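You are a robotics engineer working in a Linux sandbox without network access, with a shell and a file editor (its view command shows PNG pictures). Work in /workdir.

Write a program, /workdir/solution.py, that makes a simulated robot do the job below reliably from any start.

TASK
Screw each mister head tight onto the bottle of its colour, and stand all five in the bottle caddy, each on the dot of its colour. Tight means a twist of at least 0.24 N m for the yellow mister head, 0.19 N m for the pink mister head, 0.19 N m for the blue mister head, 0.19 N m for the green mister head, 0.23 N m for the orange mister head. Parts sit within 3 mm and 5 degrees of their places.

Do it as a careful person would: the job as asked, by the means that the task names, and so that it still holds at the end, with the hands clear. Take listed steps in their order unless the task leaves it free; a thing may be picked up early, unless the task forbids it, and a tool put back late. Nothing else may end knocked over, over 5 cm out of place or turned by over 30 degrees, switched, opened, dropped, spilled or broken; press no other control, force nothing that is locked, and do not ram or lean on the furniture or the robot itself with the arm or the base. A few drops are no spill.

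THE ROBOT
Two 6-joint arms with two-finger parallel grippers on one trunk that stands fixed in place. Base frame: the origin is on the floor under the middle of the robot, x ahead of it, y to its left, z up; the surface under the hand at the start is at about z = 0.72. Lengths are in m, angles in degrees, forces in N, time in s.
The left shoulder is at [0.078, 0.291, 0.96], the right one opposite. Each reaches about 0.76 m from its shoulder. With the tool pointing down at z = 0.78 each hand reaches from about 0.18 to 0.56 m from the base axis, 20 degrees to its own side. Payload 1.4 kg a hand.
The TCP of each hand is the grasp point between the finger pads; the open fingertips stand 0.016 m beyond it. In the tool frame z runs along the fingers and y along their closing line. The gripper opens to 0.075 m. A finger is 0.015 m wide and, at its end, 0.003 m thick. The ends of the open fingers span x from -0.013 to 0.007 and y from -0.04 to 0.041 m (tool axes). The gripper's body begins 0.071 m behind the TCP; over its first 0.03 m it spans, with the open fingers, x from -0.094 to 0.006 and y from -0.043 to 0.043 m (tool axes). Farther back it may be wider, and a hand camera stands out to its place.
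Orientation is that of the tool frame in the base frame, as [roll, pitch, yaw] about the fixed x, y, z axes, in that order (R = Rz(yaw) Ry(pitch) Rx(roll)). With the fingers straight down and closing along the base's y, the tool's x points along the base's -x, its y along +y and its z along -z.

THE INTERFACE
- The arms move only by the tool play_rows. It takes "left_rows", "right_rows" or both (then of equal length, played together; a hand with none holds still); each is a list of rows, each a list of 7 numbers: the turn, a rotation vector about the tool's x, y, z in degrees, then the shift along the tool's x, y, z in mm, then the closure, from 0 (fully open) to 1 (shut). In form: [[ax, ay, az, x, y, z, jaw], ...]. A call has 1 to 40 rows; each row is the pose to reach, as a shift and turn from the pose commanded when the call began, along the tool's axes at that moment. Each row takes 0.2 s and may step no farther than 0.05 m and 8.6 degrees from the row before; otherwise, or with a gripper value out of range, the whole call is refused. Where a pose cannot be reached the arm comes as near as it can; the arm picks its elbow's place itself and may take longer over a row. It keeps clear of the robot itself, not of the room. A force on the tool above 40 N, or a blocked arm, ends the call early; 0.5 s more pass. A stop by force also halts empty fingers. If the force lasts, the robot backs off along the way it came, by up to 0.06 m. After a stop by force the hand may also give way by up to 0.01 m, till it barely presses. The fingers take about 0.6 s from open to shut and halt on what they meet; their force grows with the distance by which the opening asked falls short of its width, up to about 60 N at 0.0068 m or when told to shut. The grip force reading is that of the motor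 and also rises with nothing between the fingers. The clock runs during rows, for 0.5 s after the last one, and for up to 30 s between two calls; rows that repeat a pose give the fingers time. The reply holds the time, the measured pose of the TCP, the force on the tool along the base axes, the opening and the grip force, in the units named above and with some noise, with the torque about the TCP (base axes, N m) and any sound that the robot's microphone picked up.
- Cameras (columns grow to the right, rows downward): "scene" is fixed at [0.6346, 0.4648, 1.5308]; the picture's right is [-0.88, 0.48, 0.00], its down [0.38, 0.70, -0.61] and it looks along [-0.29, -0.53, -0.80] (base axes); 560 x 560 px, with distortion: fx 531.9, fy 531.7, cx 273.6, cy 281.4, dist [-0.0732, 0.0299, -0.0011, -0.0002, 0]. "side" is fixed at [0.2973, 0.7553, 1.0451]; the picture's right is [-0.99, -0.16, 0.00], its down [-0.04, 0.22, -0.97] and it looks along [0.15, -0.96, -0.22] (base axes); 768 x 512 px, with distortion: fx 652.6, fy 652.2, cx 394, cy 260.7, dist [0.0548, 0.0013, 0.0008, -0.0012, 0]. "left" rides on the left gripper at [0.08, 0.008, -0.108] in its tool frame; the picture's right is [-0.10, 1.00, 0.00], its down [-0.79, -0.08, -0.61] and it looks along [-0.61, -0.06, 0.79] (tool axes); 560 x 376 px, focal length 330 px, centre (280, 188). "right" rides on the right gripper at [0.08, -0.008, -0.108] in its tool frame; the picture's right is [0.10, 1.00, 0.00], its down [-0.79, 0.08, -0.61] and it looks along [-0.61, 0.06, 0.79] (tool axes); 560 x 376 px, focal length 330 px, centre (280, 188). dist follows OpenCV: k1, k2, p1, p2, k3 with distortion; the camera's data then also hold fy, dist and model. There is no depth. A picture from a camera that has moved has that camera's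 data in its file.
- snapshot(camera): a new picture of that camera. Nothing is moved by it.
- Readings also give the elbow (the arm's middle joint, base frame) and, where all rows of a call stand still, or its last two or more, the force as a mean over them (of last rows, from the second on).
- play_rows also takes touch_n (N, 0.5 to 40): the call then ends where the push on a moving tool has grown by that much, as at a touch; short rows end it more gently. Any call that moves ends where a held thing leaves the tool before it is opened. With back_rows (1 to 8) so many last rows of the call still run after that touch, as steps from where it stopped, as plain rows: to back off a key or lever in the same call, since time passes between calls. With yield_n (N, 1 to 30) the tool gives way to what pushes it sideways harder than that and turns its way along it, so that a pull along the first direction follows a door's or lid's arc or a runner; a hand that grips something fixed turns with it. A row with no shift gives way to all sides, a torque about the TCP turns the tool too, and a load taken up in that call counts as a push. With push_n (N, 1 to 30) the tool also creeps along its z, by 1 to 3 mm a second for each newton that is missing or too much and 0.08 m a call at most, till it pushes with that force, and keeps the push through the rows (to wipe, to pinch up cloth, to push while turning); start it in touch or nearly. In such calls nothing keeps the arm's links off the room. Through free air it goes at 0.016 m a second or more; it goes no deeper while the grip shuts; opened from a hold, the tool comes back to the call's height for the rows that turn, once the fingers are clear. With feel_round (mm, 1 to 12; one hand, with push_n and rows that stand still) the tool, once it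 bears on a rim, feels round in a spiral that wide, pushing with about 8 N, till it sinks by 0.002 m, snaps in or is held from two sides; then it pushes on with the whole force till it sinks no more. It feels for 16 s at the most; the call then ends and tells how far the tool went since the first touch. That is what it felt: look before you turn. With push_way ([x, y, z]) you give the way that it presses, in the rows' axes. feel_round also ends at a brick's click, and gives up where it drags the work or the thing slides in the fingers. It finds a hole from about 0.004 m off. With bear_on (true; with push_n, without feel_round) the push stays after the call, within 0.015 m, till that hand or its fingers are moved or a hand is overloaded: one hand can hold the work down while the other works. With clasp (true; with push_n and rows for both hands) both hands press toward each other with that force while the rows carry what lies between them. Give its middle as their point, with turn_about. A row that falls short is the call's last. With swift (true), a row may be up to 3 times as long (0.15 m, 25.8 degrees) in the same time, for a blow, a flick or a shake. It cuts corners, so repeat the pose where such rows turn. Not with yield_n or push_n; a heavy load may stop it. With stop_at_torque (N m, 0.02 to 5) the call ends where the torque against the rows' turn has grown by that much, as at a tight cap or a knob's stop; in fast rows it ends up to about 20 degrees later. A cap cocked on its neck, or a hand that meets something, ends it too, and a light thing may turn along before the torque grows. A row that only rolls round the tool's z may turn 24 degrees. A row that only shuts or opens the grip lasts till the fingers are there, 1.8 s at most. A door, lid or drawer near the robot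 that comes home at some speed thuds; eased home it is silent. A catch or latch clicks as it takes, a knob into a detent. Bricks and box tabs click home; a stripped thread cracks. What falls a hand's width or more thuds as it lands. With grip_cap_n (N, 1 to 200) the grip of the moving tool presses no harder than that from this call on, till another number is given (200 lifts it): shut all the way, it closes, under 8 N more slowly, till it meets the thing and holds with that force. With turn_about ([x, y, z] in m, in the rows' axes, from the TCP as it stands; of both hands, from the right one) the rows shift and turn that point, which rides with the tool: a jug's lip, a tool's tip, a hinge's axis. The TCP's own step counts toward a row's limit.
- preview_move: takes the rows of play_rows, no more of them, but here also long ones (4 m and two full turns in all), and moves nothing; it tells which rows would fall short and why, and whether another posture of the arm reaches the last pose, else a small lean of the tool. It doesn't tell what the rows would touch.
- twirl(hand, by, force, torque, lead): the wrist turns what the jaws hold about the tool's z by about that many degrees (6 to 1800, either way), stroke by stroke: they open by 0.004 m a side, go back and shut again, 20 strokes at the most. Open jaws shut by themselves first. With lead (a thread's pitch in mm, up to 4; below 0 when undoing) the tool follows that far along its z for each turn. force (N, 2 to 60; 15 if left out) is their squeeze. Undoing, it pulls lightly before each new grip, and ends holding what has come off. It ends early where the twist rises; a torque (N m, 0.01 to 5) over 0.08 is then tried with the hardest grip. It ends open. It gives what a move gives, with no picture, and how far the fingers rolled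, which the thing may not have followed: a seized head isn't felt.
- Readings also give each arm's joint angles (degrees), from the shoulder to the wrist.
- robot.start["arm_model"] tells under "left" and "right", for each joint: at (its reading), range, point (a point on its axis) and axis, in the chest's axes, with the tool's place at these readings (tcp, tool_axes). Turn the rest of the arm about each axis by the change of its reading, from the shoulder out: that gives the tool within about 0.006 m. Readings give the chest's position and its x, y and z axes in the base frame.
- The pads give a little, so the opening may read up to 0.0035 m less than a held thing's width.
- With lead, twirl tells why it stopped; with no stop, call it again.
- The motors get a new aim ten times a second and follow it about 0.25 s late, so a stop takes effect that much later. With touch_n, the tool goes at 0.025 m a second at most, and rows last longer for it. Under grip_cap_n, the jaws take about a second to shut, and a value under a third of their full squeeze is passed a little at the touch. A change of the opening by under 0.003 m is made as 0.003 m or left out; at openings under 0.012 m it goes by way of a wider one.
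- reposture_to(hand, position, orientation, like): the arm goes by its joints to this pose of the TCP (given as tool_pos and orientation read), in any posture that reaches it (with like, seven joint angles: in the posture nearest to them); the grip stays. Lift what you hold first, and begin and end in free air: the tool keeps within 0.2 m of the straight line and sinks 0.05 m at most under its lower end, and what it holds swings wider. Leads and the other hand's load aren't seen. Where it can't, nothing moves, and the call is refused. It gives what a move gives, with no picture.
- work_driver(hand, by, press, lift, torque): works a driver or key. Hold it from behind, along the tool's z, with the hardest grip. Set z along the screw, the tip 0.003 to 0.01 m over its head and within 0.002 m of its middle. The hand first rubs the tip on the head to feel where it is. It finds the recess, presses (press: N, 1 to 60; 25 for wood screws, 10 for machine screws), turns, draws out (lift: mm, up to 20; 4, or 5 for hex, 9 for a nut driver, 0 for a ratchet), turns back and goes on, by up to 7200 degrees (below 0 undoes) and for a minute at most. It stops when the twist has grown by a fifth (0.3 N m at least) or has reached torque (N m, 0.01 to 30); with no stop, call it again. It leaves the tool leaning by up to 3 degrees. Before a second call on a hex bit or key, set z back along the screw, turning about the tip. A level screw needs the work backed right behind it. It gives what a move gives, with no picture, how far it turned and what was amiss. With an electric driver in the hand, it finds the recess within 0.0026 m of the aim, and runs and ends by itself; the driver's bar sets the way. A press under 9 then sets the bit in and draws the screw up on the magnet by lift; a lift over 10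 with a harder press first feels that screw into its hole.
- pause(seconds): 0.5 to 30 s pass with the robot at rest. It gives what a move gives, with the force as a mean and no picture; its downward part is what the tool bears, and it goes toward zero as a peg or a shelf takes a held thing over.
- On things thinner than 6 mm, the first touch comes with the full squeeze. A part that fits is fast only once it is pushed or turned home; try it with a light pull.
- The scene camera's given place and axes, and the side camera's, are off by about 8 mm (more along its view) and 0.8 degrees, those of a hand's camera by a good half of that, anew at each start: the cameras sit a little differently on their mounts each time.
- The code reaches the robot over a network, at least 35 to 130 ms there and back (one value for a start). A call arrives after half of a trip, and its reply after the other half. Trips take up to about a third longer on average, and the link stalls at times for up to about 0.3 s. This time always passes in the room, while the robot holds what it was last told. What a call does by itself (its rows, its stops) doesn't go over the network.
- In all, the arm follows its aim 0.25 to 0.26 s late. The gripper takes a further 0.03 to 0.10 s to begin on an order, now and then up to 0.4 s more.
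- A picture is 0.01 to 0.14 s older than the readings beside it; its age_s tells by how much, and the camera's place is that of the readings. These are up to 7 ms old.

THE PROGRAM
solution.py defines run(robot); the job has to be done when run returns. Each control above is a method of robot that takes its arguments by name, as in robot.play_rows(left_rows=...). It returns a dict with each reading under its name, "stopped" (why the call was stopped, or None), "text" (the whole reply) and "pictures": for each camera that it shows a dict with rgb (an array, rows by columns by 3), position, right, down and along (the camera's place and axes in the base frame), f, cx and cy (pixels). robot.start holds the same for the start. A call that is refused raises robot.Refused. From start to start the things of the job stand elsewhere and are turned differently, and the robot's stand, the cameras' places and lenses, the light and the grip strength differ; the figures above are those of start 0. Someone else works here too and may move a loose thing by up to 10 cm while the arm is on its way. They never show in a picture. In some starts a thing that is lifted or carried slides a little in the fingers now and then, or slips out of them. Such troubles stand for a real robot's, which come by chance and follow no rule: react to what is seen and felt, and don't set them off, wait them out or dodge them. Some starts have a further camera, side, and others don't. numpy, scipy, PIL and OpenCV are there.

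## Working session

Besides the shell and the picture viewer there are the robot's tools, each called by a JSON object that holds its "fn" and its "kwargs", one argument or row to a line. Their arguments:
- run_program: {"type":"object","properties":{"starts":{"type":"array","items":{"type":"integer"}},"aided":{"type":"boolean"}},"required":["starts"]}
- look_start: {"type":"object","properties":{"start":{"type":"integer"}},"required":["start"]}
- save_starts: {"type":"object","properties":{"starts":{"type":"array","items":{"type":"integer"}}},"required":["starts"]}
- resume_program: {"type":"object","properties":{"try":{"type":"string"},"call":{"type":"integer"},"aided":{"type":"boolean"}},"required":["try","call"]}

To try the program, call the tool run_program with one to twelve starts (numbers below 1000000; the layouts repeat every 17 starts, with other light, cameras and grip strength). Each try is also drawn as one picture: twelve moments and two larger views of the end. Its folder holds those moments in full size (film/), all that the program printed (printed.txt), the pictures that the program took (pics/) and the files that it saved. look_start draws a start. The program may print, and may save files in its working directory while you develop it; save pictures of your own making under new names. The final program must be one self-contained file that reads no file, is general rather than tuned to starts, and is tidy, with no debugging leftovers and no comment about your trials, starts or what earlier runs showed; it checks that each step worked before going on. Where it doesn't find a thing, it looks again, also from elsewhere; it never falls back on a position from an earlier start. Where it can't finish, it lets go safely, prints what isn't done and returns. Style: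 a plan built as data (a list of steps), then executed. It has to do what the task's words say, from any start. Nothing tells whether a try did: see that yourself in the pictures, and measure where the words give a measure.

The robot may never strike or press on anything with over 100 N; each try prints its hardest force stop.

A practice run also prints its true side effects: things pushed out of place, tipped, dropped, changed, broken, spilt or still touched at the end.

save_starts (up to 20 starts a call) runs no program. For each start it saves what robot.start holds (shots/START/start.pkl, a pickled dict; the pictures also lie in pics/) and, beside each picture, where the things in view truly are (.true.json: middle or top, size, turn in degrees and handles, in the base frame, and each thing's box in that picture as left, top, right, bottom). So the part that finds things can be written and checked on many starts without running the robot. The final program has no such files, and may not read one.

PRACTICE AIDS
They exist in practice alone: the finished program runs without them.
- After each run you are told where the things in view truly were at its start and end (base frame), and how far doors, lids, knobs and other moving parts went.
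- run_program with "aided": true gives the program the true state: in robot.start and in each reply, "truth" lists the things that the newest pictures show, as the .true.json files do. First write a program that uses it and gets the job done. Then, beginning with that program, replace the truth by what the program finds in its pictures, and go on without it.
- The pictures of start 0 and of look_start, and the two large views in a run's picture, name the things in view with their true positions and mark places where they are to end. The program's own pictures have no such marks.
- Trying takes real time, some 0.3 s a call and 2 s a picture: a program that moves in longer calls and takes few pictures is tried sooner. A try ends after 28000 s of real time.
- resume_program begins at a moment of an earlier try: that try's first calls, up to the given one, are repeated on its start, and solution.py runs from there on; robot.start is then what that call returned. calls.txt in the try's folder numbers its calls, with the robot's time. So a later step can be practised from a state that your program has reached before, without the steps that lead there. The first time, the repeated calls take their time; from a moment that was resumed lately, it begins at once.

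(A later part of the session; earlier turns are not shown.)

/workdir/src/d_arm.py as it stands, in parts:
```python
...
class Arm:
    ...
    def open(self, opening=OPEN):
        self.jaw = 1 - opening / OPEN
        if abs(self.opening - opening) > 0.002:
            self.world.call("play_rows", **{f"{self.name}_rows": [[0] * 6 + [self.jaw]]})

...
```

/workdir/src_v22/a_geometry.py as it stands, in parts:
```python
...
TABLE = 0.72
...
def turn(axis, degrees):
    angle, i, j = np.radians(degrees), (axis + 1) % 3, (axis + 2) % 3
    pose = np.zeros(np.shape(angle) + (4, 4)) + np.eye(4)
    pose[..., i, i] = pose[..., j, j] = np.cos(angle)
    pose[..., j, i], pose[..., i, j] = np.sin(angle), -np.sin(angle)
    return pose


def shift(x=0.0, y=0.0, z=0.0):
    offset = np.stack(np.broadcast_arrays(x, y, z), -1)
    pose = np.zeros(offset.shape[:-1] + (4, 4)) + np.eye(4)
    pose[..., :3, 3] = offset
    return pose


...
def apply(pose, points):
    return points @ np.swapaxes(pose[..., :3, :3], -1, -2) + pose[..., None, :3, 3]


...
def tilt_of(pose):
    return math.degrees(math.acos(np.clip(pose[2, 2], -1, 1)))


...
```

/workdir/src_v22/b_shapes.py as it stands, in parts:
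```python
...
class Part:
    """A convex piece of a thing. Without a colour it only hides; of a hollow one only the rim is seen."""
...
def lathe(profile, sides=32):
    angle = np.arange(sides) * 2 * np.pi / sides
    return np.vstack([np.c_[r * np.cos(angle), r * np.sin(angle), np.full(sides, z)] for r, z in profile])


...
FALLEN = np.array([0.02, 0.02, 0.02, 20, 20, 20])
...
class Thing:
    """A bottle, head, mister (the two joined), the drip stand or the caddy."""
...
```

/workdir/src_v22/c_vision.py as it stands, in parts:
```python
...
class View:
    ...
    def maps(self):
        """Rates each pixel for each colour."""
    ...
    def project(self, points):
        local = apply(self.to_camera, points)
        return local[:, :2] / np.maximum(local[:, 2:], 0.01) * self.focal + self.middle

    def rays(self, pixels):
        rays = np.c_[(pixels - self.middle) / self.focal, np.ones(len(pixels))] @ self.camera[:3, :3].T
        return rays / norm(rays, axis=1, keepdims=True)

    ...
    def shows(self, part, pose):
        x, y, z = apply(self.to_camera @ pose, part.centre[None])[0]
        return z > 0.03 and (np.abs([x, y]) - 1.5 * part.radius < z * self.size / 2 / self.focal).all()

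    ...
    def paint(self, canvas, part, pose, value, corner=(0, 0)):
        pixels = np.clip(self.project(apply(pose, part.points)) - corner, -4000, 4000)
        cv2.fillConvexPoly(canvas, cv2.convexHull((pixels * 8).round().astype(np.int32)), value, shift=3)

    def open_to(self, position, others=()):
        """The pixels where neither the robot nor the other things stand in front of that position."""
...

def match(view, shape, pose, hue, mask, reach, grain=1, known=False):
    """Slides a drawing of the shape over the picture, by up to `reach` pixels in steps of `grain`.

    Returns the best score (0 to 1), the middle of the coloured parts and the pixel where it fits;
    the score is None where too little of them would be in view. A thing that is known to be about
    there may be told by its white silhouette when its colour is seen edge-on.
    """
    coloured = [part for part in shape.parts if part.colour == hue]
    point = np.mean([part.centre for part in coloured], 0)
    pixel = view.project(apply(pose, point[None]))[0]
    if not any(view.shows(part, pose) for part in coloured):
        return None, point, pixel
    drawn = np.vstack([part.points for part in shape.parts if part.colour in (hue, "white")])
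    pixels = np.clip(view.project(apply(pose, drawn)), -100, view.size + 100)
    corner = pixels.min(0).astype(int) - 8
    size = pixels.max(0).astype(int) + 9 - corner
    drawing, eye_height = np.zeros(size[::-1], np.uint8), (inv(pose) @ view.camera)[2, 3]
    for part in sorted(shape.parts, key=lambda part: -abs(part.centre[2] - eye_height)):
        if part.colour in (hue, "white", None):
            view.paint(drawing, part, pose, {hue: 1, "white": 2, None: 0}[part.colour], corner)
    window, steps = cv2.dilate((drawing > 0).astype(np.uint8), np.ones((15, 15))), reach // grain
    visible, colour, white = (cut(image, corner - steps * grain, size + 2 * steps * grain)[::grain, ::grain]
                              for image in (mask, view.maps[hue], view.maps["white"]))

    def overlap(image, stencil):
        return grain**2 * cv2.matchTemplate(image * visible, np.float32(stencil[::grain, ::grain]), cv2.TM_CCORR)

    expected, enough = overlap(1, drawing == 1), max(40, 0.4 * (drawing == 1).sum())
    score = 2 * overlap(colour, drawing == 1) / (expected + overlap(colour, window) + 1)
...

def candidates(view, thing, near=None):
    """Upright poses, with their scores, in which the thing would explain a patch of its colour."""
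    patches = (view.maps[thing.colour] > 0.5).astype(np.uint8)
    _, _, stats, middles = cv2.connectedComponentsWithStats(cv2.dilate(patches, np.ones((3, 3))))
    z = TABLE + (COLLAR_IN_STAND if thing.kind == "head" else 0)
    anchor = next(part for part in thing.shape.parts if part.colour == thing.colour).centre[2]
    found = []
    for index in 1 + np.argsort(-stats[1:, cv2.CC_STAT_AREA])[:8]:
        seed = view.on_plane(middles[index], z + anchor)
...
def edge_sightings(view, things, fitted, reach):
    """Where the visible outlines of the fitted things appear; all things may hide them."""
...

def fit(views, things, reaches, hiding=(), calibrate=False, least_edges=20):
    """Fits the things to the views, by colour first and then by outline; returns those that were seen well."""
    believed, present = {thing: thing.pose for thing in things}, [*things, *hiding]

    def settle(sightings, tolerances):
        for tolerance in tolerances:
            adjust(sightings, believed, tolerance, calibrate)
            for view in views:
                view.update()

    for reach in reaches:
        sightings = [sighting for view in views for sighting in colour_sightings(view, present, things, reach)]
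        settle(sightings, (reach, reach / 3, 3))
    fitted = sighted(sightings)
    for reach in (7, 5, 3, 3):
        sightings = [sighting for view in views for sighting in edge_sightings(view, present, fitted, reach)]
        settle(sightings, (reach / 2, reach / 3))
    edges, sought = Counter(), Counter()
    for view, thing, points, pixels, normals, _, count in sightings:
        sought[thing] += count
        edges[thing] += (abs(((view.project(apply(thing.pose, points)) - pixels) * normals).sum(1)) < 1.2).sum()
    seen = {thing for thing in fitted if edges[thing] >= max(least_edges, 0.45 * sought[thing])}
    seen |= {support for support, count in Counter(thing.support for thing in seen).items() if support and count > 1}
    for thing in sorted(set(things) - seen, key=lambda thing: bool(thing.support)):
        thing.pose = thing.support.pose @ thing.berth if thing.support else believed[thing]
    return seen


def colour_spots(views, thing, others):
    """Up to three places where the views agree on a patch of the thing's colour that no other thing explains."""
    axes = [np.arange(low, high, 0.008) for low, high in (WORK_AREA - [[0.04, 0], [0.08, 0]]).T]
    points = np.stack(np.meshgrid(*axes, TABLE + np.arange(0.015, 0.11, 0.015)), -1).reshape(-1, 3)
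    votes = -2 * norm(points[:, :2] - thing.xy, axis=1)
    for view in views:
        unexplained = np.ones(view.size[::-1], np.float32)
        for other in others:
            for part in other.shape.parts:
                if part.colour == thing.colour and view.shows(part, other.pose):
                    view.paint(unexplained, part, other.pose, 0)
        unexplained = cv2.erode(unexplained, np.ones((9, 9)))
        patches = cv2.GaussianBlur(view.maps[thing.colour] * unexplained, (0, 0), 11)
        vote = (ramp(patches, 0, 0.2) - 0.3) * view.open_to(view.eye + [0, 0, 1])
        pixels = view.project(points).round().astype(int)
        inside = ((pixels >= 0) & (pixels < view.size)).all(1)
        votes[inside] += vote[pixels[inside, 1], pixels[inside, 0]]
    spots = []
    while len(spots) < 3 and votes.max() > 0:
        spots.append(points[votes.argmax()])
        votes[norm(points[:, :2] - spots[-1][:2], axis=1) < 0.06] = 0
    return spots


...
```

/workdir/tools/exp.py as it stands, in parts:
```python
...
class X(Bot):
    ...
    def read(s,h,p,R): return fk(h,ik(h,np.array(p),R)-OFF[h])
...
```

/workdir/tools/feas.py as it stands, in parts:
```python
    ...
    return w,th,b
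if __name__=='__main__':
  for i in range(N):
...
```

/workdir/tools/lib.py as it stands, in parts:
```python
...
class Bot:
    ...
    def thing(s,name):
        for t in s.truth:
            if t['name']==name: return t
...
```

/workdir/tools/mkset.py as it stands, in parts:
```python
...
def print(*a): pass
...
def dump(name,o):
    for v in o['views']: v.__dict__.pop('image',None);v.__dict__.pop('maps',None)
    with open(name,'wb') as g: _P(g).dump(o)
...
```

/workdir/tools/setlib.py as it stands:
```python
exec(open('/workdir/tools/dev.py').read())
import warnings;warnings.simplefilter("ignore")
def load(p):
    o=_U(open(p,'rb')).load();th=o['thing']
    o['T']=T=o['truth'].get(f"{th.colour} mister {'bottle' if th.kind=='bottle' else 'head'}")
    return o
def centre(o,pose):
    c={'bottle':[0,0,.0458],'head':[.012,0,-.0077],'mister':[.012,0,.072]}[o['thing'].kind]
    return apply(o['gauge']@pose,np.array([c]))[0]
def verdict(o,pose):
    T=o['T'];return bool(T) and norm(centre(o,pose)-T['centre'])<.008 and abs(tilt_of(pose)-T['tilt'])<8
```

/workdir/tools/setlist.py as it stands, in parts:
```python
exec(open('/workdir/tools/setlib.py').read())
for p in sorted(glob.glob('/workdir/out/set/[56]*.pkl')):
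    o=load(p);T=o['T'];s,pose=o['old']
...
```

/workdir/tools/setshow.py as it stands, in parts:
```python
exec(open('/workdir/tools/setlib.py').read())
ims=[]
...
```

View /workdir/out/a.png

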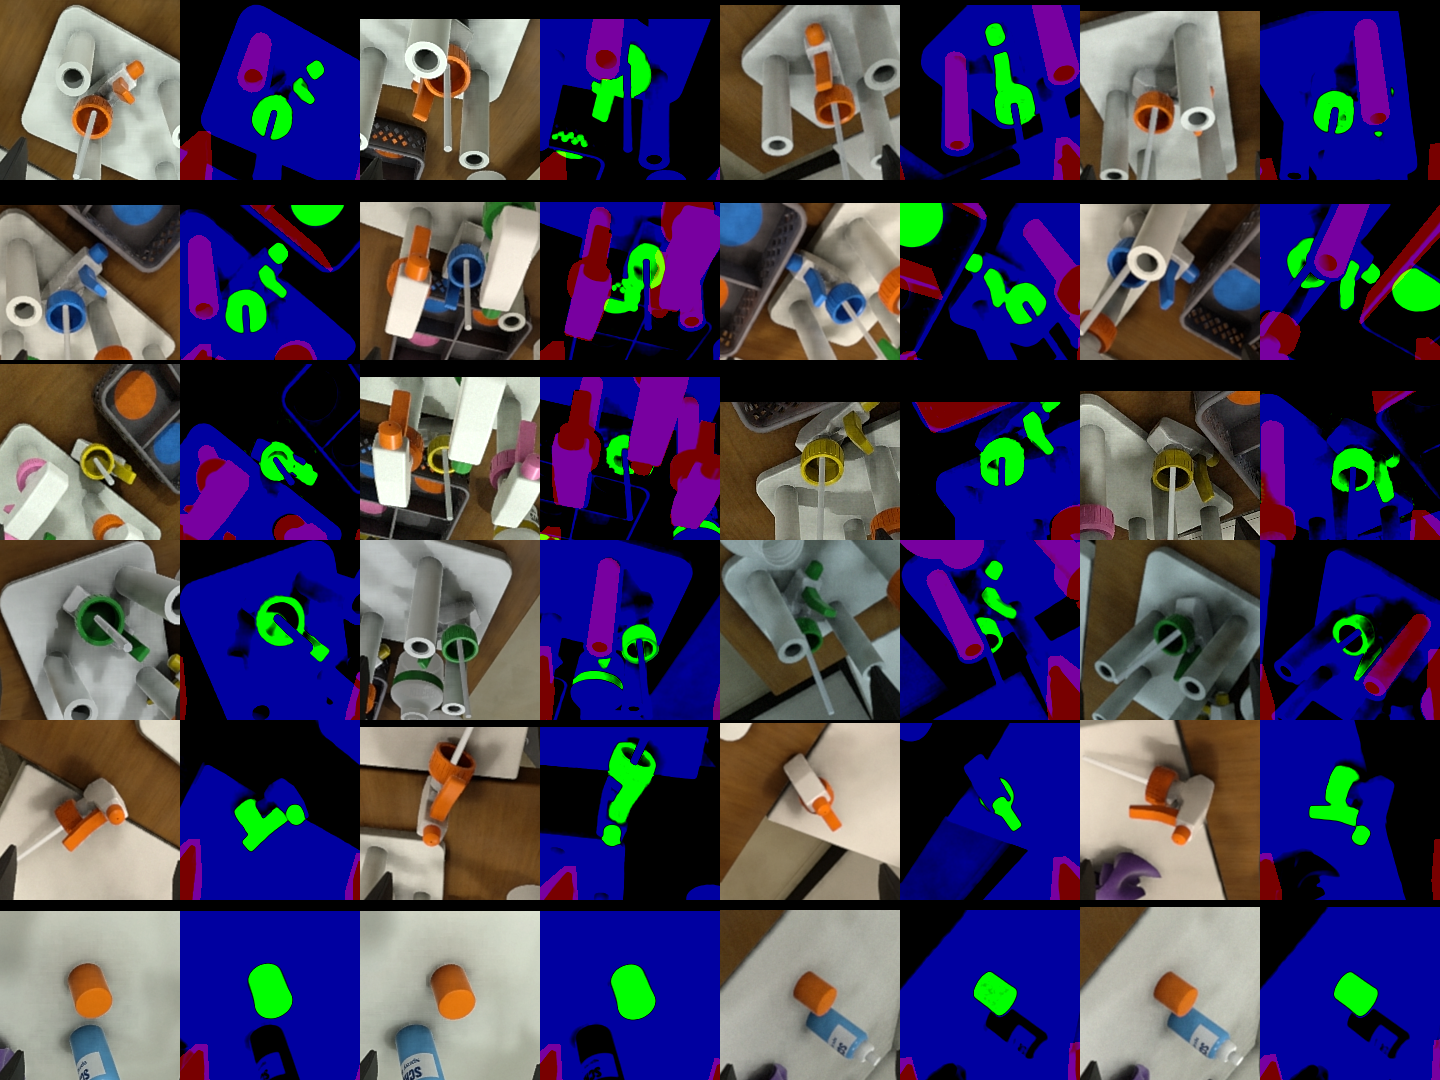

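```bash
cd /workdir; cat > tools/exp1.py <<'EOF'
exec(open('/workdir/tools/setlib.py').read())
from multiprocessing import Pool
def outline_share(views,thing,others):
    S=[s for v in views for s in edge_sightings(v,[thing,*others],[thing],3)]
    return sum((abs(((v.project(apply(t.pose,p))-px)*n).sum(1))<1.2).sum() for v,t,p,px,n,_,c in S)/(1+sum(s.sought for s in S))
def recognise2(views, thing, spot, others):
    masks = [view.open_to(spot, others) for view in views]
    shape=thing.shape
    if thing.kind=='head': shape=shape._replace(parts=shape.parts+[Part(lathe([(2.3,-66),(2.3,0)],8))])
    centres = [part.centre for part in shape.parts if part.colour == thing.colour]
    middle, rings = np.mean(centres, 0), [centre for centre in centres if norm(centre[:2]) < 0.001]
    def rate(pose, reach):
        point, scores, normal, pull = apply(pose, middle[None])[0], [], 0.01 * np.eye(3), np.zeros(3)
        for view, mask in zip(views, masks):
            score, _, pixel = match(view, shape, pose, thing.colour, mask, reach, 1 + reach // 8)
            scores.append(0.35 if score is None else score)
            ray = view.rays(pixel[None])[0]
            across = (score or 0) ** 2 * (np.eye(3) - np.outer(ray, ray))
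            normal, pull = normal + across, pull + across @ (view.eye - point)
        pose = shift(*np.linalg.solve(normal, pull)) @ pose
        sunk = max(0, TABLE - 0.008 - min(apply(pose, part.points)[:, 2].min() for part in shape.parts))
        return np.mean(scores) - 10 * sunk, pose
    def best(poses, reach, count):
        return [pose for _, pose in sorted((rate(pose, reach) for pose in poses), key=lambda r: -r[0])[:count]]
    steps = np.arange(70) + 0.5
    slants = turn(Z, 137.5 * steps) @ turn(Y, np.degrees(np.arccos(1 - steps / 35)))
    turns = (slants[:, None] @ turn(Z, [0] if thing.kind == "bottle" else np.arange(0, 360, 30))).reshape(-1, 4, 4)
    nudges = shift(*middle) @ np.vstack([turn(axis, [-9, 9]) for axis in (X, Y, Z)] + [[np.eye(4)]]) @ shift(*-middle)
    results, guesses = [], np.vstack([shift(*spot) @ turns @ shift(*-ring) for ring in rings])
    bands=np.digitize(np.degrees(np.arccos(guesses[:,2,2])),[35,85,115,150])
    for b in range(5):
      for pose in best(best(guesses[bands==b], 30, 12), 6, 2):
        for _ in range(3):
            pose = best(pose @ nudges, 6, 1)[0]
        trial = Thing(thing.kind, thing.colour, shape, pose, FALLEN)
        seen = all(trial in fit(views, [trial], (6,), hiding=others) for _ in range(2))
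        results.append((rate(trial.pose, 1)[0],seen,outline_share(views,trial,others), trial.pose))
    return results
def one(p):
    o=load(p);T=o['T']
    if o['thing'].kind!='head' or o['old'][0]<.25: return
    t=time.time();R=recognise2(o['views'],o['thing'],o['spot'],o['others'])
    return p[17:-4],T and (round(1000*norm(o['spot'][:2]-T['centre'][:2])),T['tilt']),[(s,seen,e,tilt_of(q),verdict(o,q)) for s,seen,e,q in R],time.time()-t
if __name__=='__main__':
    out=[r for r in Pool(2).map(one,sorted(glob.glob('/workdir/out/set/[56]*.pkl')),1) if r];pickle.dump(out,open('/workdir/out/exp1.pkl','wb'))
EOF
time timeout 570 python tools/exp1.py
```

```text
real	9m30.010s
user	0m0.295s
sys	0m0.046s
```

```bash
cd /workdir; pkill -f exp1.py; cat > /tmp/t1.py <<'EOF'
exec(open('/workdir/tools/exp1.py').read().split("if __name__")[0])
for n in ('602_853','602_924'):
    r=one(glob.glob(f'/workdir/out/set/{n}*')[0]);print(r[0],r[1],r[3]);print(*[f'{s:.2f} {int(seen)} e{e:.2f} t{t:.0f} {ok}' for s,seen,e,t,ok in r[2]],sep='\n')
EOF
time timeout 200 python /tmp/t1.py
```

```text
602_853_orh (17, 172) 14.317089796066284
0.46 0 e0.09 t23 False
0.48 0 e0.11 t46 False
0.64 0 e0.12 t79 False
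0.64 0 e0.10 t87 False
0.70 0 e0.28 t122 False
0.70 0 e0.20 t113 False
0.70 0 e0.22 t139 False
0.70 0 e0.20 t123 False
0.70 0 e0.21 t151 False
0.70 0 e0.26 t152 False
602_924_orh (370, 172) 11.022208213806152
0.44 0 e0.06 t45 False
0.48 0 e0.04 t60 False
0.79 0 e0.17 t76 False
0.80 0 e0.19 t81 False
0.79 0 e0.13 t106 False
0.79 0 e0.16 t106 False
0.72 0 e0.16 t128 False
0.78 0 e0.11 t110 False
0.69 0 e0.08 t143 False
0.66 0 e0.11 t163 False
real	0m25.932s
user	0m25.787s
sys	0m0.095s
```

```bash
cd /workdir; sed -n 1,95p src/a_geometry.py
```

```text
"""Screws five mister heads onto their bottles and stands them on their dots in the caddy.

The hand cameras find everything by fitting small 3-D models to their pictures; the first pictures also
calibrate the arms. Each bottle is brought to a free spot that both arms reach and gets its head there.
One hand then holds it while the other turns the head tight, and it is set on its dot by sight.
Lengths are in m (shapes in mm), angles in degrees; a pose is a 4 x 4 matrix in the base frame.
"""
import contextlib
import functools
import itertools
import math
from collections import Counter, namedtuple

import cv2
import numpy as np
from numpy.linalg import inv, norm
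from scipy.spatial import ConvexHull
from scipy.spatial.transform import Rotation

TABLE = 0.72
TIGHT = {"yellow": 0.24, "pink": 0.19, "blue": 0.19, "green": 0.19, "orange": 0.23}


class Trouble(Exception):
    """A step did not work out."""


# ---------------------------------------------------------------- poses and kinematics

X, Y, Z = range(3)
DOWN = np.diag([-1.0, 1, -1, 1])
JOINT_MIN = np.array([-148, -88, 24, -88, 2, -118.0])
JOINT_MAX = np.array([173, 118, 175, 88, 178, 118.0])


def turn(axis, degrees):
    angle, i, j = np.radians(degrees), (axis + 1) % 3, (axis + 2) % 3
    pose = np.zeros(np.shape(angle) + (4, 4)) + np.eye(4)
    pose[..., i, i] = pose[..., j, j] = np.cos(angle)
    pose[..., j, i], pose[..., i, j] = np.sin(angle), -np.sin(angle)
    return pose


def shift(x=0.0, y=0.0, z=0.0):
    offset = np.stack(np.broadcast_arrays(x, y, z), -1)
    pose = np.zeros(offset.shape[:-1] + (4, 4)) + np.eye(4)
    pose[..., :3, 3] = offset
    return pose


def make_pose(position, rotation):
    pose = shift(*position)
    pose[:3, :3] = rotation.as_matrix()
    return pose


def moved(pose, step):
    """The pose after a step: a shift and a rotation vector about its own origin, both in outer axes."""
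    rotation = Rotation.from_rotvec(step[3:], degrees=True) * Rotation.from_matrix(pose[:3, :3])
    return make_pose(pose[:3, 3] + step[:3], rotation)


def step_between(a, b):
    """The step that `moved` needs to take pose a to pose b."""
    rotation = Rotation.from_matrix(b[..., :3, :3] @ np.swapaxes(a[..., :3, :3], -1, -2))
    return np.concatenate([b[..., :3, 3] - a[..., :3, 3], rotation.as_rotvec(degrees=True)], -1)


def apply(pose, points):
    return points @ np.swapaxes(pose[..., :3, :3], -1, -2) + pose[..., None, :3, 3]


def yaw_of(pose):
    return np.degrees(np.arctan2(pose[..., 1, 0], pose[..., 0, 0]))


def tilt_of(pose):
    return math.degrees(math.acos(np.clip(pose[2, 2], -1, 1)))


def wrap(degrees):
    return (degrees + 180) % 360 - 180


def standing(xy, yaw=0.0, z=TABLE):
    return shift(xy[0], xy[1], z) @ turn(Z, yaw)


def pointing(heading, pitch=0.0):
    """Tool orientation: fingers down, then pitched forward toward the heading."""
    return turn(Z, heading) @ turn(Y, -np.asarray(pitch, float)) @ DOWN


def link_poses(side, joints):
    """Upper arm, forearm, wrist and tool for joint angles of shape (..., 6); side is 1 on the left."""
```

```bash
cd /workdir; cat > tools/exp2.py <<'EOF'
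exec(open('/workdir/tools/setlib.py').read())
from multiprocessing import Pool
def outline_share(views,thing,others):
    S=[s for v in views for s in edge_sightings(v,[thing,*others],[thing],3)]
    return sum((abs(((v.project(apply(t.pose,p))-px)*n).sum(1))<1.2).sum() for v,t,p,px,n,_,c in S)/(1+sum(s.sought for s in S))
def likely_poses(views, masks, thing, spot):
    dice = np.random.default_rng(0)
    parts = [part for part in thing.shape.parts if part.colour == thing.colour]
    probes = np.vstack([part.centre + 0.8 * (part.points[np.linspace(0, len(part.points) - 1, 6).astype(int)] - part.centre) for part in parts])
    middle = probes.mean(0)
    ratings = [cv2.GaussianBlur(view.maps[thing.colour] * mask + 0.3 * (1 - mask), (0, 0), 3) for view, mask in zip(views, masks)]
    def agreement(poses):
        points, total = apply(poses, probes - middle).reshape(-1, 3), 0
        for view, rating in zip(views, ratings):
            x, y = np.clip(view.project(points), 0, view.size - 1).astype(int).T
            total += rating[y, x]
        return np.sqrt(total.reshape(*poses.shape[:-2], len(parts), -1).mean(-1)).mean(-1)
    def scatter(count, reach, degrees):
        poses = shift(*dice.normal(0, reach, (3, count)))
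        poses[:, :3, :3] = Rotation.from_rotvec(dice.normal(0, degrees, (count, 3)), degrees=True).as_matrix()
        return poses
    poses = shift(*spot) @ scatter(40000, 0.015, 400)
    poses = poses[np.argsort(-agreement(poses))[:200]]
    for spread in np.geomspace(1, 0.2, 8):
        tries = poses[:, None] @ np.vstack([[np.eye(4)], scatter(50, 0.005 * spread, 18 * spread)])
        poses = tries[np.arange(len(poses)), agreement(tries).argmax(1)]
    return poses[np.argsort(-agreement(poses))] @ shift(*-middle)
def recognise2(views, thing, spot, others):
    masks = [view.open_to(spot, others) for view in views]
    shape=thing.shape
    if thing.kind=='head': shape=shape._replace(parts=shape.parts+[Part(lathe([(2.3,-66),(2.3,0)],8))])
    centres = [part.centre for part in shape.parts if part.colour == thing.colour]
    middle = np.mean(centres, 0)
    def rate(pose, reach):
        point, scores, normal, pull = apply(pose, middle[None])[0], [], 0.01 * np.eye(3), np.zeros(3)
        for view, mask in zip(views, masks):
            score, _, pixel = match(view, shape, pose, thing.colour, mask, reach, 1 + reach // 8)
            scores.append(0.35 if score is None else score)
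            ray = view.rays(pixel[None])[0]
            across = (score or 0) ** 2 * (np.eye(3) - np.outer(ray, ray))
            normal, pull = normal + across, pull + across @ (view.eye - point)
        pose = shift(*np.linalg.solve(normal, pull)) @ pose
        sunk = max(0, TABLE - 0.008 - min(apply(pose, part.points)[:, 2].min() for part in shape.parts))
        return np.mean(scores) - 10 * sunk, pose
    def best(poses, reach, count):
        return [pose for _, pose in sorted((rate(pose, reach) for pose in poses), key=lambda r: -r[0])[:count]]
    nudges = shift(*middle) @ np.vstack([turn(axis, [-9, 9]) for axis in (X, Y, Z)] + [[np.eye(4)]]) @ shift(*-middle)
    results=[];guesses=likely_poses(views,masks,thing,spot)
    for pose in [*guesses[:2],*best(guesses[:100], 9, 4)]:
        for _ in range(3):
            pose = best(pose @ nudges, 6, 1)[0]
        trial = Thing(thing.kind, thing.colour, shape, pose, FALLEN)
        seen = all(trial in fit(views, [trial], (6,), hiding=others) for _ in range(2))
        results.append((rate(trial.pose, 1)[0],seen,outline_share(views,trial,others), trial.pose))
    return results
def one(p):
    o=load(p);T=o['T']
    if o['old'][0]<.25: return
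    t=time.time();R=recognise2(o['views'],o['thing'],o['spot'],o['others'])
    return p[17:-4],T and (round(1000*norm(o['spot'][:2]-T['centre'][:2])),T['tilt']),[(s,seen,e,tilt_of(q),verdict(o,q)) for s,seen,e,q in R],time.time()-t
def show(r): print(r[0],r[1],f'{r[3]:.0f}s',*[f'{s:.2f}/{e:.2f}/{t:.0f}{"*"*int(ok)}' for s,seen,e,t,ok in r[2]],flush=True)
if __name__=='__main__':
    F=[f for n in sys.argv[1:] for f in sorted(glob.glob(f'/workdir/out/set/{n}*'))]
    out=[]
    for r in Pool(2).imap(one,F):
        if r: show(r);out.append(r)
    pickle.dump(out,open('/workdir/out/exp2.pkl','wb'))
EOF
time timeout 300 python tools/exp2.py 602_853 603_416 607_109 601_592 603_947 602_924 401_184 402_87 604_486 606_578
```

```text
602_853_orh (17, 172) 7s 0.72/0.65/172* 0.37/0.06/60 0.72/0.65/172* 0.57/0.11/132 0.58/0.13/103 0.58/0.11/103
603_416_blh (22, 172) 7s -0.13/0.00/76 0.08/0.06/88 0.70/0.68/172* 0.70/0.67/172* 0.70/0.68/172* 0.70/0.68/172*
607_109_yeh (17, 172) 5s 0.58/0.19/114 0.58/0.25/112 0.58/0.27/112 0.58/0.25/112 0.58/0.22/114 0.59/0.20/112
601_592_grh (12, 172) 5s 0.39/0.10/79 0.41/0.08/79 0.49/0.13/106 0.48/0.13/107 0.53/0.50/173* 0.48/0.11/108
603_947_orh (34, 81) 5s 0.75/0.85/81* 0.75/0.84/81* 0.75/0.85/81* 0.75/0.85/81* 0.75/0.85/81* 0.75/0.85/81*
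602_924_orh (370, 172) 3s 0.80/0.20/83 0.30/0.08/40 0.78/0.17/76 0.80/0.19/82 0.80/0.19/81 0.80/0.20/81
401_184_pib (20, 87) 5s 0.86/0.74/86* 0.86/0.74/86* 0.86/0.74/86* 0.86/0.75/86* 0.86/0.74/86* 0.86/0.75/86*
402_87_yeb (1, 0) 6s 0.30/0.09/141 0.28/0.08/42 0.18/0.10/141 0.30/0.11/31 0.68/0.91/0* 0.33/0.10/154
604_486_blh (20, 145) 5s 0.23/0.00/85 0.28/0.00/83 0.45/0.52/146 0.40/0.10/146 0.42/0.08/153 0.41/0.09/161
606_578_grh (40, 114) 8s 0.75/0.75/114* 0.75/0.75/114* 0.75/0.74/114* 0.75/0.75/114* 0.75/0.75/114* 0.75/0.75/114*
real	0m30.559s
user	0m54.556s
sys	0m1.013s
```

```bash
cd /workdir; python - <<'EOF'
s=open('tools/exp2.py').read()
s=s.replace("""    return poses[np.argsort(-agreement(poses))] @ shift(*-middle)
""","""    poses = poses[np.argsort(-agreement(poses))]
    return poses @ shift(*-middle)
def distinct(poses,thing):
    axes = [Z] if thing.kind == "bottle" else [X, Z]
    alike = np.einsum("aik,bik->abk", poses[:, :3, axes], poses[:, :3, axes]).min(-1) > 0.92
    return poses[~np.triu(alike, 1).any(0)]
""")
s=s.replace("[:200]]","[:400]]").replace("scatter(50,","scatter(30,")
s=s.replace("""    for pose in [*guesses[:2],*best(guesses[:100], 9, 4)]:
""","""    guesses=distinct(guesses,thing);n=len(guesses)
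    for pose in best(best(guesses[:60], 12, 20),6,8):
""")
s=s.replace("""        results.append((rate(trial.pose, 1)[0],seen,outline_share(views,trial,others), trial.pose))
""","""        results.append((rate(trial.pose, 1)[0],n,outline_share(views,trial,others), trial.pose))
        if results[-1][2]>.6: break
""")
s=s.replace("""f'{r[3]:.0f}s',*[f'{s:.2f}/{e:.2f}/{t:.0f}{"*"*int(ok)}' for s,seen,e,t,ok in r[2]]""","""f'n{r[2][0][1]}',*[f'#{k} {s:.2f}/{e:.2f}/{t:.0f}{"*"*int(ok)}' for k,(s,seen,e,t,ok) in sorted(enumerate(r[2]),key=lambda x:-x[1][2])[:1]],end=' | '""")
open('tools/exp2.py','w').write(s)
EOF
time timeout 570 python tools/exp2.py 40[1236789] 404_499 404_553 404_824 405_567 5 6
```

```text
401_184_pib (20, 87) n13 #0 0.86/0.74/86* | 401_238_pib (21, 87) n14 #0 0.87/0.69/86* | 401_435_blh (16, 4) n48 #1 0.61/0.14/164 | 402_352_blh (16, 84) n15 #0 0.54/0.11/123 | 402_87_yeb (1, 0) n17 #0 0.68/0.90/0* | 403_218_pib (15, 87) n16 #0 0.89/0.65/87* | 403_513_grh (4, 7) n43 #3 0.89/0.77/8* | 406_185_pib (11, 87) n15 #2 0.90/0.84/87* | 406_431_orh (350, 99) n31 #0 0.55/0.08/88 | 406_442_orh (569, 99) n8 #1 0.70/0.18/84 | 406_502_orh (585, 99) n7 #0 0.76/0.14/71 | 407_204_pih (43, 99) n46 #0 0.82/0.77/99* | 407_479_orb (20, 87) n13 #0 0.90/0.86/86* | 408_334_blb (19, 87) n11 #0 0.90/0.86/86* | 404_499_blh (31, 0) n44 #0 0.65/0.14/129 | 404_553_blb (10, 87) n11 #0 0.82/0.66/86* | 404_824_grh (59, 61) n40 #6 0.35/0.22/88 | 405_567_grh (12, 4) n51 #0 0.86/0.69/4* | 503_433_grh None n45 #0 0.69/0.56/172 | 503_445_grh None n40 #0 0.65/0.60/172 | 503_496_grh None n44 #0 0.66/0.57/172 | 503_507_grh None n55 #0 0.57/0.56/172 | 503_561_grh None n50 #0 0.71/0.58/172 | 507_399_grh None n55 #0 0.79/0.70/93 | 512_187_pib None n16 #4 0.83/0.84/0 | 601_100_yeh (19, 76) n39 #1 0.58/0.22/113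 | 601_1178_pib (18, 0) n15 #4 0.39/0.08/119 | 601_1242_pib (25, 0) n14 #3 0.71/0.87/0* | 601_176_pih (9, 172) n28 #0 0.60/0.69/172* | 601_345_blh (17, 122) n27 #0 0.74/0.71/122* | 601_592_grh (12, 172) n58 #1 0.53/0.49/173* | 601_604_grh (38, 172) n43 #0 0.59/0.59/172* | 601_646_grh (21, 172) n45 #2 0.58/0.54/172* | 601_657_grh (19, 172) n36 #0 0.73/0.63/172* | 601_815_orh (16, 7) n38 #1 0.56/0.13/125 | 601_881_orh (15, 131) n27 #0 0.71/0.75/130* | 602_105_yeh (12, 4) n45 #0 0.89/0.77/5* | 602_271_pih (25, 124) n32 #0 0.82/0.67/124* | 602_492_blh (16, 99) n42 #5 0.63/0.21/114 | 602_687_grh (20, 4) n53 #0 0.86/0.73/4* | 602_853_orh (17, 172) n40 #0 0.72/0.65/172* | 602_913_orh (17, 172) n45 #0 0.69/0.62/172* | 602_924_orh (370, 172) n6 #0 0.80/0.17/79 | 602_936_orh (347, 172) n6 #0 0.67/0.24/90 | 602_979_orh (18, 172) n40 #0 0.69/0.61/172* | 602_990_orh (349, 172) n7 #1 0.72/0.23/85 | 602_997_orh (392, 172) n5 #1 0.64/0.37/176 | 603_112_yeh (243, 81) n10 #3 0.33/0.28/106 | 603_272_pih (16, 0) n56 #0 0.86/0.77/0* | 603_416_blh (22, 172) n45 #0 0.70/0.68/172* | 603_429_blh (17, 172) n44 #0 0.69/0.59/172* | 603_440_blh (313, 172) n18 #5 0.55/0.12/86 | 603_482_blh (22, 172) n49 #1 0.56/0.22/111 | 603_494_blh (23, 172) n40 #0 0.66/0.64/172* | 603_579_grh (35, 99) n74 #0 0.72/0.64/99* | 603_888_orh (305, 81) n5 #0 0.75/0.22/79 | 603_900_orh (298, 81) n9 #3 0.55/0.17/102 | 603_908_orh (330, 81) n14 #4 0.52/0.22/88 | 603_947_orh (34, 81) n25 #2 0.75/0.85/81* | 603_959_orh (326, 81) n5 #0 0.78/0.23/65 | 603_972_orh (312, 81) n6 #0 0.58/0.22/82 | 604_102_yeh (625, 99) n13 #4 0.36/0.16/94 | 604_114_yeh (619, 99) n14 #3 0.40/0.32/154 | 604_268_pih (11, 81) n26 #0 0.81/0.84/82* | 604_486_blh (20, 145) n52 #0 0.56/0.80/145* | 604_497_blh (42, 145) n53 #0 0.64/0.75/144* | 604_551_blh (42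, 145) n44 #0 0.66/0.77/145* | 604_561_blh (18, 145) n47 #0 0.62/0.77/144* | 604_716_grh (21, 172) n37 #0 0.62/0.79/172* | 604_817_orh (19, 7) n66 #0 0.59/0.23/161 | 605_102_yeh (13, 0) n55 #0 0.85/0.73/0* | 605_370_blh (177, 99) n26 #0 0.46/0.19/39 | 605_386_blh (192, 99) n37 #3 0.61/0.17/116 | 605_428_blh (174, 99) n57 #1 0.51/0.20/90 | 605_435_blh (192, 99) n25 #5 0.61/0.22/159 | 605_445_blh (75, 99) n93 #0 0.70/0.81/99* | 605_520_grh (21, 172) n51 #0 0.62/0.72/172* | 605_597_orh (27, 142) n46 #0 0.75/0.69/141* | 606_102_yeh (4, 106) n20 #6 0.42/0.15/149 | 606_320_pih (23, 172) n37 #0 0.82/0.80/173* | 606_330_pih (32, 172) n39 #0 0.79/0.76/173* | 606_506_blh (50, 78) n32 #0 0.62/0.77/79* | 606_578_grh (40, 114) n49 #0 0.75/0.75/114* | 606_588_grh (27, 114) n49 #0 0.64/0.77/114* | 606_790_orh (300, 99) n10 #1 0.61/0.26/174 | 606_803_orh (282, 99) n6 #0 0.67/0.30/77 | 606_815_orh (265, 99) n4 #0 0.64/0.23/72 | 606_859_orh (285, 99) n5 #1 0.58/0.26/174 | 606_871_orh (277, 99) n8 #1 0.64/0.21/103 | 606_884_orh (263, 99) n4 #0 0.64/0.28/80 | 607_109_yeh (17, 172) n36 #1 0.59/0.71/172* | 607_162_yeh (16, 172) n29 #5 0.56/0.67/172* | 607_257_pih (30, 99) n29 #2 0.23/0.08/123 | 607_340_blh (26, 97) n29 #0 0.80/0.60/98* | 607_538_grh (35, 105) n59 #0 0.74/0.68/105* | 607_780_orh (16, 106) n19 #0 0.83/0.57/106* | 607_99_yeh (10, 172) n35 #3 0.62/0.71/172* | 608_101_yeh (27, 172) n43 #0 0.66/0.71/172* | 608_112_yeh (29, 172) n58 #0 0.73/0.77/172* | 608_331_pih (13, 22) n13 #0 0.81/0.69/22* | 608_483_blh (36, 99) n38 #0 0.88/0.85/99* | 608_649_grh (22, 172) n33 #0 0.73/0.62/172* | 608_849_orh (32, 172) n44 #0 0.64/0.72/173* | 608_861_orh (25, 172) n44 #0 0.75/0.68/172* | 
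real	3m6.089s
user	6m0.763s
sys	0m5.748s
```

```bash
cd /workdir; python - <<'EOF'
s=open('tools/exp2.py').read()
a=s.index("    poses = shift(*spot) @ scatter(40000");b=s.index("    poses = poses[np.argsort(-agreement(poses))]\n")
s=s[:a]+"""    poses = shift(*spot) @ scatter(700, 0, 400)
    for count, reach, degrees in [(120, 0.018, 0), *((30, 0.006 * spread, 15 * spread) for spread in np.geomspace(1, 0.3, 6))]:
        tries = poses[:, None] @ np.vstack([[np.eye(4)], scatter(count, reach, degrees)])
        poses = tries[np.arange(len(poses)), agreement(tries).argmax(1)]
"""+s[b:]
s=s.replace("best(best(guesses[:60], 12, 20),6,8)","best(best(guesses[:100], 12, 24),6,8)")
open('tools/exp2.py','w').write(s)
EOF
time timeout 570 python tools/exp2.py 401_435 402_352 404_499 601_100 601_815 602_492 604_817 606_102 607_257 603_482 601_1178 601_592 607_1 602_853
```

```text
401_435_blh (16, 4) n86 #1 0.64/0.16/160 | 402_352_blh (16, 84) n72 #0 0.88/0.81/85* | 404_499_blh (31, 0) n67 #3 0.60/0.18/122 | 601_100_yeh (19, 76) n77 #0 0.84/0.78/75* | 601_815_orh (16, 7) n74 #6 0.87/0.71/7* | 602_492_blh (16, 99) n62 #3 0.85/0.74/98* | 604_817_orh (19, 7) n94 #0 0.88/0.71/7* | 606_102_yeh (4, 106) n63 #0 0.77/0.69/106* | 607_257_pih (30, 99) n60 #0 0.88/0.81/99* | 603_482_blh (22, 172) n98 #3 0.51/0.26/121 | 601_1178_pib (18, 0) n16 #4 0.35/0.10/108 | 601_592_grh (12, 172) n98 #1 0.48/0.13/109 | 607_109_yeh (17, 172) n100 #1 0.59/0.70/172* | 607_162_yeh (16, 172) n73 #3 0.63/0.19/110 | 602_853_orh (17, 172) n78 #1 0.72/0.65/172* | 
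real	0m29.209s
user	0m55.085s
sys	0m1.970s
```

```bash
cd /workdir; cat > tools/exp3.py <<'EOF'
exec(open('/workdir/tools/exp2.py').read().split("if __name__")[0])
_s=open('/workdir/src/c_vision.py').read();_s=_s[_s.index('def match('):_s.index('def candidates')]
exec(_s.replace('known=False','known=False,margin=7').replace('astype(int) - 8','astype(int) - margin - 1').replace('astype(int) + 9','astype(int) + margin + 2').replace('np.ones((15, 15))','np.ones((2*margin+1,)*2)'))
def unexplained(view,colour,others):
    m = np.ones(view.size[::-1], np.float32)
    for other in others:
        for part in other.shape.parts:
            if part.colour == colour and view.shows(part, other.pose):
                view.paint(m, part, other.pose, 0)
    return cv2.erode(m, np.ones((9, 9)))
M=int(os.environ.get('M',35))
def recognise2(views, thing, spot, others):
    masks = [view.open_to(spot, others)*unexplained(view,thing.colour,others) for view in views]
    shape=thing.shape
    if thing.kind=='head': shape=shape._replace(parts=shape.parts+[Part(lathe([(2.3,-66),(2.3,0)],8))])
    centres = [part.centre for part in shape.parts if part.colour == thing.colour]
    middle, rings = np.mean(centres, 0), [centre for centre in centres if norm(centre[:2]) < 0.001]
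    def rate(pose, reach):
        point, scores, normal, pull = apply(pose, middle[None])[0], [], 0.01 * np.eye(3), np.zeros(3)
        for view, mask in zip(views, masks):
            score, _, pixel = match(view, shape, pose, thing.colour, mask, reach, 1 + reach // 8,margin=M)
            scores.append(0.35 if score is None else score)
            ray = view.rays(pixel[None])[0]
            across = (score or 0) ** 2 * (np.eye(3) - np.outer(ray, ray))
            normal, pull = normal + across, pull + across @ (view.eye - point)
        pose = shift(*np.linalg.solve(normal, pull)) @ pose
        sunk = max(0, TABLE - 0.008 - min(apply(pose, part.points)[:, 2].min() for part in shape.parts))
        return np.mean(scores) - 10 * sunk, pose
    def best(poses, reach, count):
        return np.array([pose for _, pose in sorted((rate(pose, reach) for pose in poses), key=lambda r: -r[0])[:count]])
    steps = np.arange(70) + 0.5
    slants = turn(Z, 137.5 * steps) @ turn(Y, np.degrees(np.arccos(1 - steps / 35)))
    turns = (slants[:, None] @ turn(Z, [0] if thing.kind == "bottle" else np.arange(0, 360, 30))).reshape(-1, 4, 4)
    if thing.kind!='bottle': turns=np.vstack([turns,turn(Z,np.arange(0,360,15))@turn(Y,172)])
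    nudges = shift(*middle) @ np.vstack([turn(axis, [-9, 9]) for axis in (X, Y, Z)] + [[np.eye(4)]]) @ shift(*-middle)
    results, guesses = [], np.vstack([shift(*spot) @ turns @ shift(*-ring) for ring in rings])
    G=distinct(best(best(guesses, 30, 80), 8, 80),thing);n=len(G)
    for pose in G[:10]:
        for _ in range(3):
            pose = best(pose @ nudges, 6, 1)[0]
        trial = Thing(thing.kind, thing.colour, shape, pose, FALLEN)
        seen = all(trial in fit(views, [trial], (6,), hiding=others) for _ in range(2))
        results.append((rate(trial.pose, 1)[0],n,outline_share(views,trial,others), trial.pose))
        if results[-1][2]>.55: break
    return results
if __name__=='__main__':
    F=[f for n in sys.argv[1:] for f in sorted(glob.glob(f'/workdir/out/set/{n}*'))]
    for r in Pool(2).imap(one,F):
        if r: show(r)
EOF
time timeout 570 python tools/exp3.py 401_435 404_499 601_815 603_482 601_1178 601_592 601_604 601_646 607_1 607_99 602_853 602_913 603_416 603_947 604_486 604_497 605_445 606_578 608_101 608_849 503_433
```

```text
401_435_blh (16, 4) n32 #0 0.86/0.77/4* | 404_499_blh (31, 0) n43 #0 0.86/0.65/1* | 601_815_orh (16, 7) n40 #0 0.85/0.70/7* | 603_482_blh (22, 172) n74 #4 0.49/0.22/124 | 601_1178_pib (18, 0) n42 #0 0.56/0.78/0* | 601_592_grh (12, 172) n61 #7 0.54/0.50/173* | 601_604_grh (38, 172) n71 #7 0.47/0.12/100 | 601_646_grh (21, 172) n69 #9 0.47/0.14/113 | 607_109_yeh (17, 172) n65 #6 0.54/0.25/119 | 607_162_yeh (16, 172) n72 #5 0.60/0.23/103 | 607_99_yeh (10, 172) n77 #2 0.61/0.27/109 | 602_853_orh (17, 172) n58 #4 0.72/0.66/172* | 602_913_orh (17, 172) n61 #0 0.69/0.63/172* | 603_416_blh (22, 172) n64 #5 0.70/0.68/172* | 603_947_orh (34, 81) n71 #0 0.75/0.84/81* | 604_486_blh (20, 145) n75 #0 0.57/0.79/145* | 604_497_blh (42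, 145) n72 #0 0.42/0.13/142* | 605_445_blh (75, 99) n79 #4 0.33/0.21/102 | 606_578_grh (40, 114) n60 #0 0.47/0.24/126 | 608_101_yeh (27, 172) n70 #0 0.38/0.11/170* | 608_849_orh (32, 172) n75 #9 0.50/0.12/103 | 503_433_grh None n34 #0 0.69/0.56/172 | 
real	2m15.292s
user	4m26.708s
sys	0m0.162s
```

```bash
cd /workdir; cat > tools/exp4.py <<'EOF'
exec(open('/workdir/tools/exp3.py').read().split("if __name__")[0])
def recognise2(views, thing, spot, others):
    masks = [view.open_to(spot, others)*unexplained(view,thing.colour,others) for view in views]
    shape=thing.shape
    if thing.kind=='head': shape=shape._replace(parts=shape.parts+[Part(lathe([(2.3,-66),(2.3,0)],8))])
    centres = [part.centre for part in shape.parts if part.colour == thing.colour]
    middle = np.mean(centres, 0)
    def rate(pose, reach):
        point, scores, normal, pull = apply(pose, middle[None])[0], [], 0.01 * np.eye(3), np.zeros(3)
        for view, mask in zip(views, masks):
            score, _, pixel = match(view, shape, pose, thing.colour, mask, reach, 1 + reach // 8,margin=M)
            scores.append(0.35 if score is None else score)
            ray = view.rays(pixel[None])[0]
            across = (score or 0) ** 2 * (np.eye(3) - np.outer(ray, ray))
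            normal, pull = normal + across, pull + across @ (view.eye - point)
        pose = shift(*np.linalg.solve(normal, pull)) @ pose
        sunk = max(0, TABLE - 0.008 - min(apply(pose, part.points)[:, 2].min() for part in shape.parts))
        return np.mean(scores) - 10 * sunk, pose
    def best(poses, reach, count):
        return np.array([pose for _, pose in sorted((rate(pose, reach) for pose in poses), key=lambda r: -r[0])[:count]])
    results=[]
    G=distinct(likely_poses(views,masks,thing,spot),thing)
    up=best(shift(*spot)@turn(Z,np.arange(0,360,15))@shift(*-middle),30,4)
    G=best([*up,*G[:100]],9,25);n=len(G)
    for pose in G:
        trial = Thing(thing.kind, thing.colour, shape, pose, FALLEN)
        seen = [fit(views, [trial], (6,), hiding=others,least_edges=-1) for _ in range(2)]
        results.append((rate(trial.pose, 1)[0],n,outline_share(views,trial,others), trial.pose))
        if results[-1][2]>.55: break
    return results
exec(open('/workdir/src/c_vision.py').read().split('def fit(')[1].join(['def fit(','']).split('def colour_spots')[0].replace('0.45 * sought[thing]','0.45 * sought[thing]*(least_edges>0)'))
if __name__=='__main__':
    F=[f for n in sys.argv[1:] for f in sorted(glob.glob(f'/workdir/out/set/{n}*'))]
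    for r in Pool(2).imap(one,F):
        if r: show(r)
EOF
H="401_435 404_499 601_815 603_482 601_1178 601_592 601_604 601_646 607_1 607_99 602_853 602_913 603_416 603_947 604_486 604_497 605_445 606_578 608_101 608_849 503_433 402_352 601_100 602_492 604_817 606_102 607_257 602_924 602_997"; time M=7 timeout 280 python tools/exp4.py $H; echo; time M=35 timeout 280 python tools/exp4.py $H
```

```text
Traceback (most recent call last):
  File "/workdir/tools/exp4.py", line 1, in <module>
    exec(open('/workdir/tools/exp3.py').read().split("if __name__")[0])
    ~~~~^^^^^^^^^^^^^^^^^^^^^^^^^^^^^^^^^^^^^^^^^^^^^^^^^^^^^^^^^^^^^^^
  File "<string>", line 1
    exec(open('/workdir/tools/exp2.py').read().split("
                                                     ^
SyntaxError: unterminated string literal (detected at line 1)

real	0m0.034s
user	0m0.033s
sys	0m0.000s
Traceback (most recent call last):
  File "/workdir/tools/exp4.py", line 1, in <module>
    exec(open('/workdir/tools/exp3.py').read().split("if __name__")[0])
    ~~~~^^^^^^^^^^^^^^^^^^^^^^^^^^^^^^^^^^^^^^^^^^^^^^^^^^^^^^^^^^^^^^^
  File "<string>", line 1
    exec(open('/workdir/tools/exp2.py').read().split("
                                                     ^
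SyntaxError: unterminated string literal (detected at line 1)

real	0m0.030s
user	0m0.023s
sys	0m0.006s
```

```bash
cd /workdir; sed -i '1s/split("if __name__")/split("\\nif __name__")/' tools/exp4.py; H="401_435 404_499 601_815 603_482 601_1178 601_592 601_604 601_646 607_1 607_99 602_853 602_913 603_416 603_947 604_486 604_497 605_445 606_578 608_101 608_849 503_433 402_352 601_100 602_492 604_817 606_102 607_257 602_924 602_997"; time M=7 timeout 280 python tools/exp4.py $H; echo; time M=35 timeout 280 python tools/exp4.py $H
```

```text
401_435_blh (16, 4) n25 #0 0.86/0.78/4* | 404_499_blh (31, 0) n25 #4 0.57/0.30/5 | 601_815_orh (16, 7) n25 #4 0.59/0.35/7 | 603_482_blh (22, 172) n25 #2 0.58/0.66/172* | 601_1178_pib (18, 0) n20 #0 0.56/0.78/0* | 601_592_grh (12, 172) n25 #0 0.46/0.22/96 | 601_604_grh (38, 172) n25 #0 0.59/0.59/172* | 601_646_grh (21, 172) n25 #1 0.58/0.53/172* | 607_109_yeh (17, 172) n25 #1 0.59/0.70/172* | 607_162_yeh (16, 172) n25 #6 0.49/0.33/165* | 607_99_yeh (10, 172) n25 #12 0.57/0.54/170* | 602_853_orh (17, 172) n25 #0 0.72/0.65/172* | 602_913_orh (17, 172) n25 #0 0.69/0.63/172* | 603_416_blh (22, 172) n25 #0 0.70/0.69/172* | 603_947_orh (34, 81) n25 #0 0.75/0.84/81* | 604_486_blh (20, 145) n25 #0 0.57/0.80/145* | 604_497_blh (42, 145) n25 #0 0.65/0.75/144* | 605_445_blh (75, 99) n25 #0 0.70/0.79/99* | 606_578_grh (40, 114) n25 #0 0.75/0.74/114* | 608_101_yeh (27, 172) n25 #0 0.66/0.71/172* | 608_849_orh (32, 172) n25 #0 0.64/0.72/173* | 503_433_grh None n25 #0 0.69/0.56/172 | 402_352_blh (16, 84) n25 #0 0.89/0.81/85* | 601_100_yeh (19, 76) n25 #0 0.84/0.78/75* | 602_492_blh (16, 99) n25 #1 0.85/0.74/98* | 604_817_orh (19, 7) n25 #0 0.88/0.71/7* | 606_102_yeh (4, 106) n25 #0 0.77/0.70/106* | 607_257_pih (30, 99) n25 #0 0.88/0.81/99* | 602_924_orh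 (370, 172) n12 #1 0.65/0.38/172 | 602_997_orh (392, 172) n16 #14 0.68/0.40/65 | 
401_435_blh (16, 4) n25 #0 0.86/0.78/4* | 404_499_blh (31, 0) n25 #4 0.51/0.28/1 | 601_815_orh (16, 7) n25 #0 0.54/0.33/7 | 603_482_blh (22, 172) n25 #0 0.58/0.67/172* | 601_1178_pib (18, 0) n20 #0 0.56/0.78/0* | 601_592_grh (12, 172) n25 #0 0.44/0.22/96 | 601_604_grh (38, 172) n25 #0 0.59/0.59/172* | 601_646_grh (21, 172) n25 #0 0.58/0.54/172* | 607_109_yeh (17, 172) n25 #1 0.59/0.71/172* | 607_162_yeh (16, 172) n25 #0 0.48/0.32/138 | 607_99_yeh (10, 172) n25 #10 0.58/0.56/170* | 602_853_orh (17, 172) n25 #0 0.72/0.66/172* | 602_913_orh (17, 172) n25 #0 0.69/0.62/172* | 603_416_blh (22, 172) n25 #0 0.70/0.69/172* | 603_947_orh (34, 81) n25 #0 0.75/0.84/81* | 604_486_blh (20, 145) n25 #0 0.57/0.80/145* | 604_497_blh (42, 145) n25 #0 0.65/0.75/144* | 605_445_blh (75, 99) n25 #0 0.70/0.79/99* | 606_578_grh (40, 114) n25 #0 0.75/0.74/114* | 608_101_yeh (27, 172) n25 #0 0.66/0.72/172* | 608_849_orh (32, 172) n25 #0 0.64/0.72/173* | 503_433_grh None n25 #0 0.69/0.56/172 | 402_352_blh (16, 84) n25 #0 0.89/0.81/85* | 601_100_yeh (19, 76) n25 #0 0.84/0.78/75* | 602_492_blh (16, 99) n25 #0 0.85/0.74/98* | 604_817_orh (19, 7) n25 #0 0.88/0.71/7* | 606_102_yeh (4, 106) n25 #0 0.77/0.69/106* | 607_257_pih (30, 99) n25 #0 0.88/0.80/99* | 602_924_orh (370, 172) n12 #1 0.63/0.38/172 | 602_997_orh (392, 172) n16 #7 0.53/0.40/169 | 
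real	0m43.965s
user	1m22.568s
sys	0m3.419s

real	0m50.567s
user	1m34.777s
sys	0m4.199s
```

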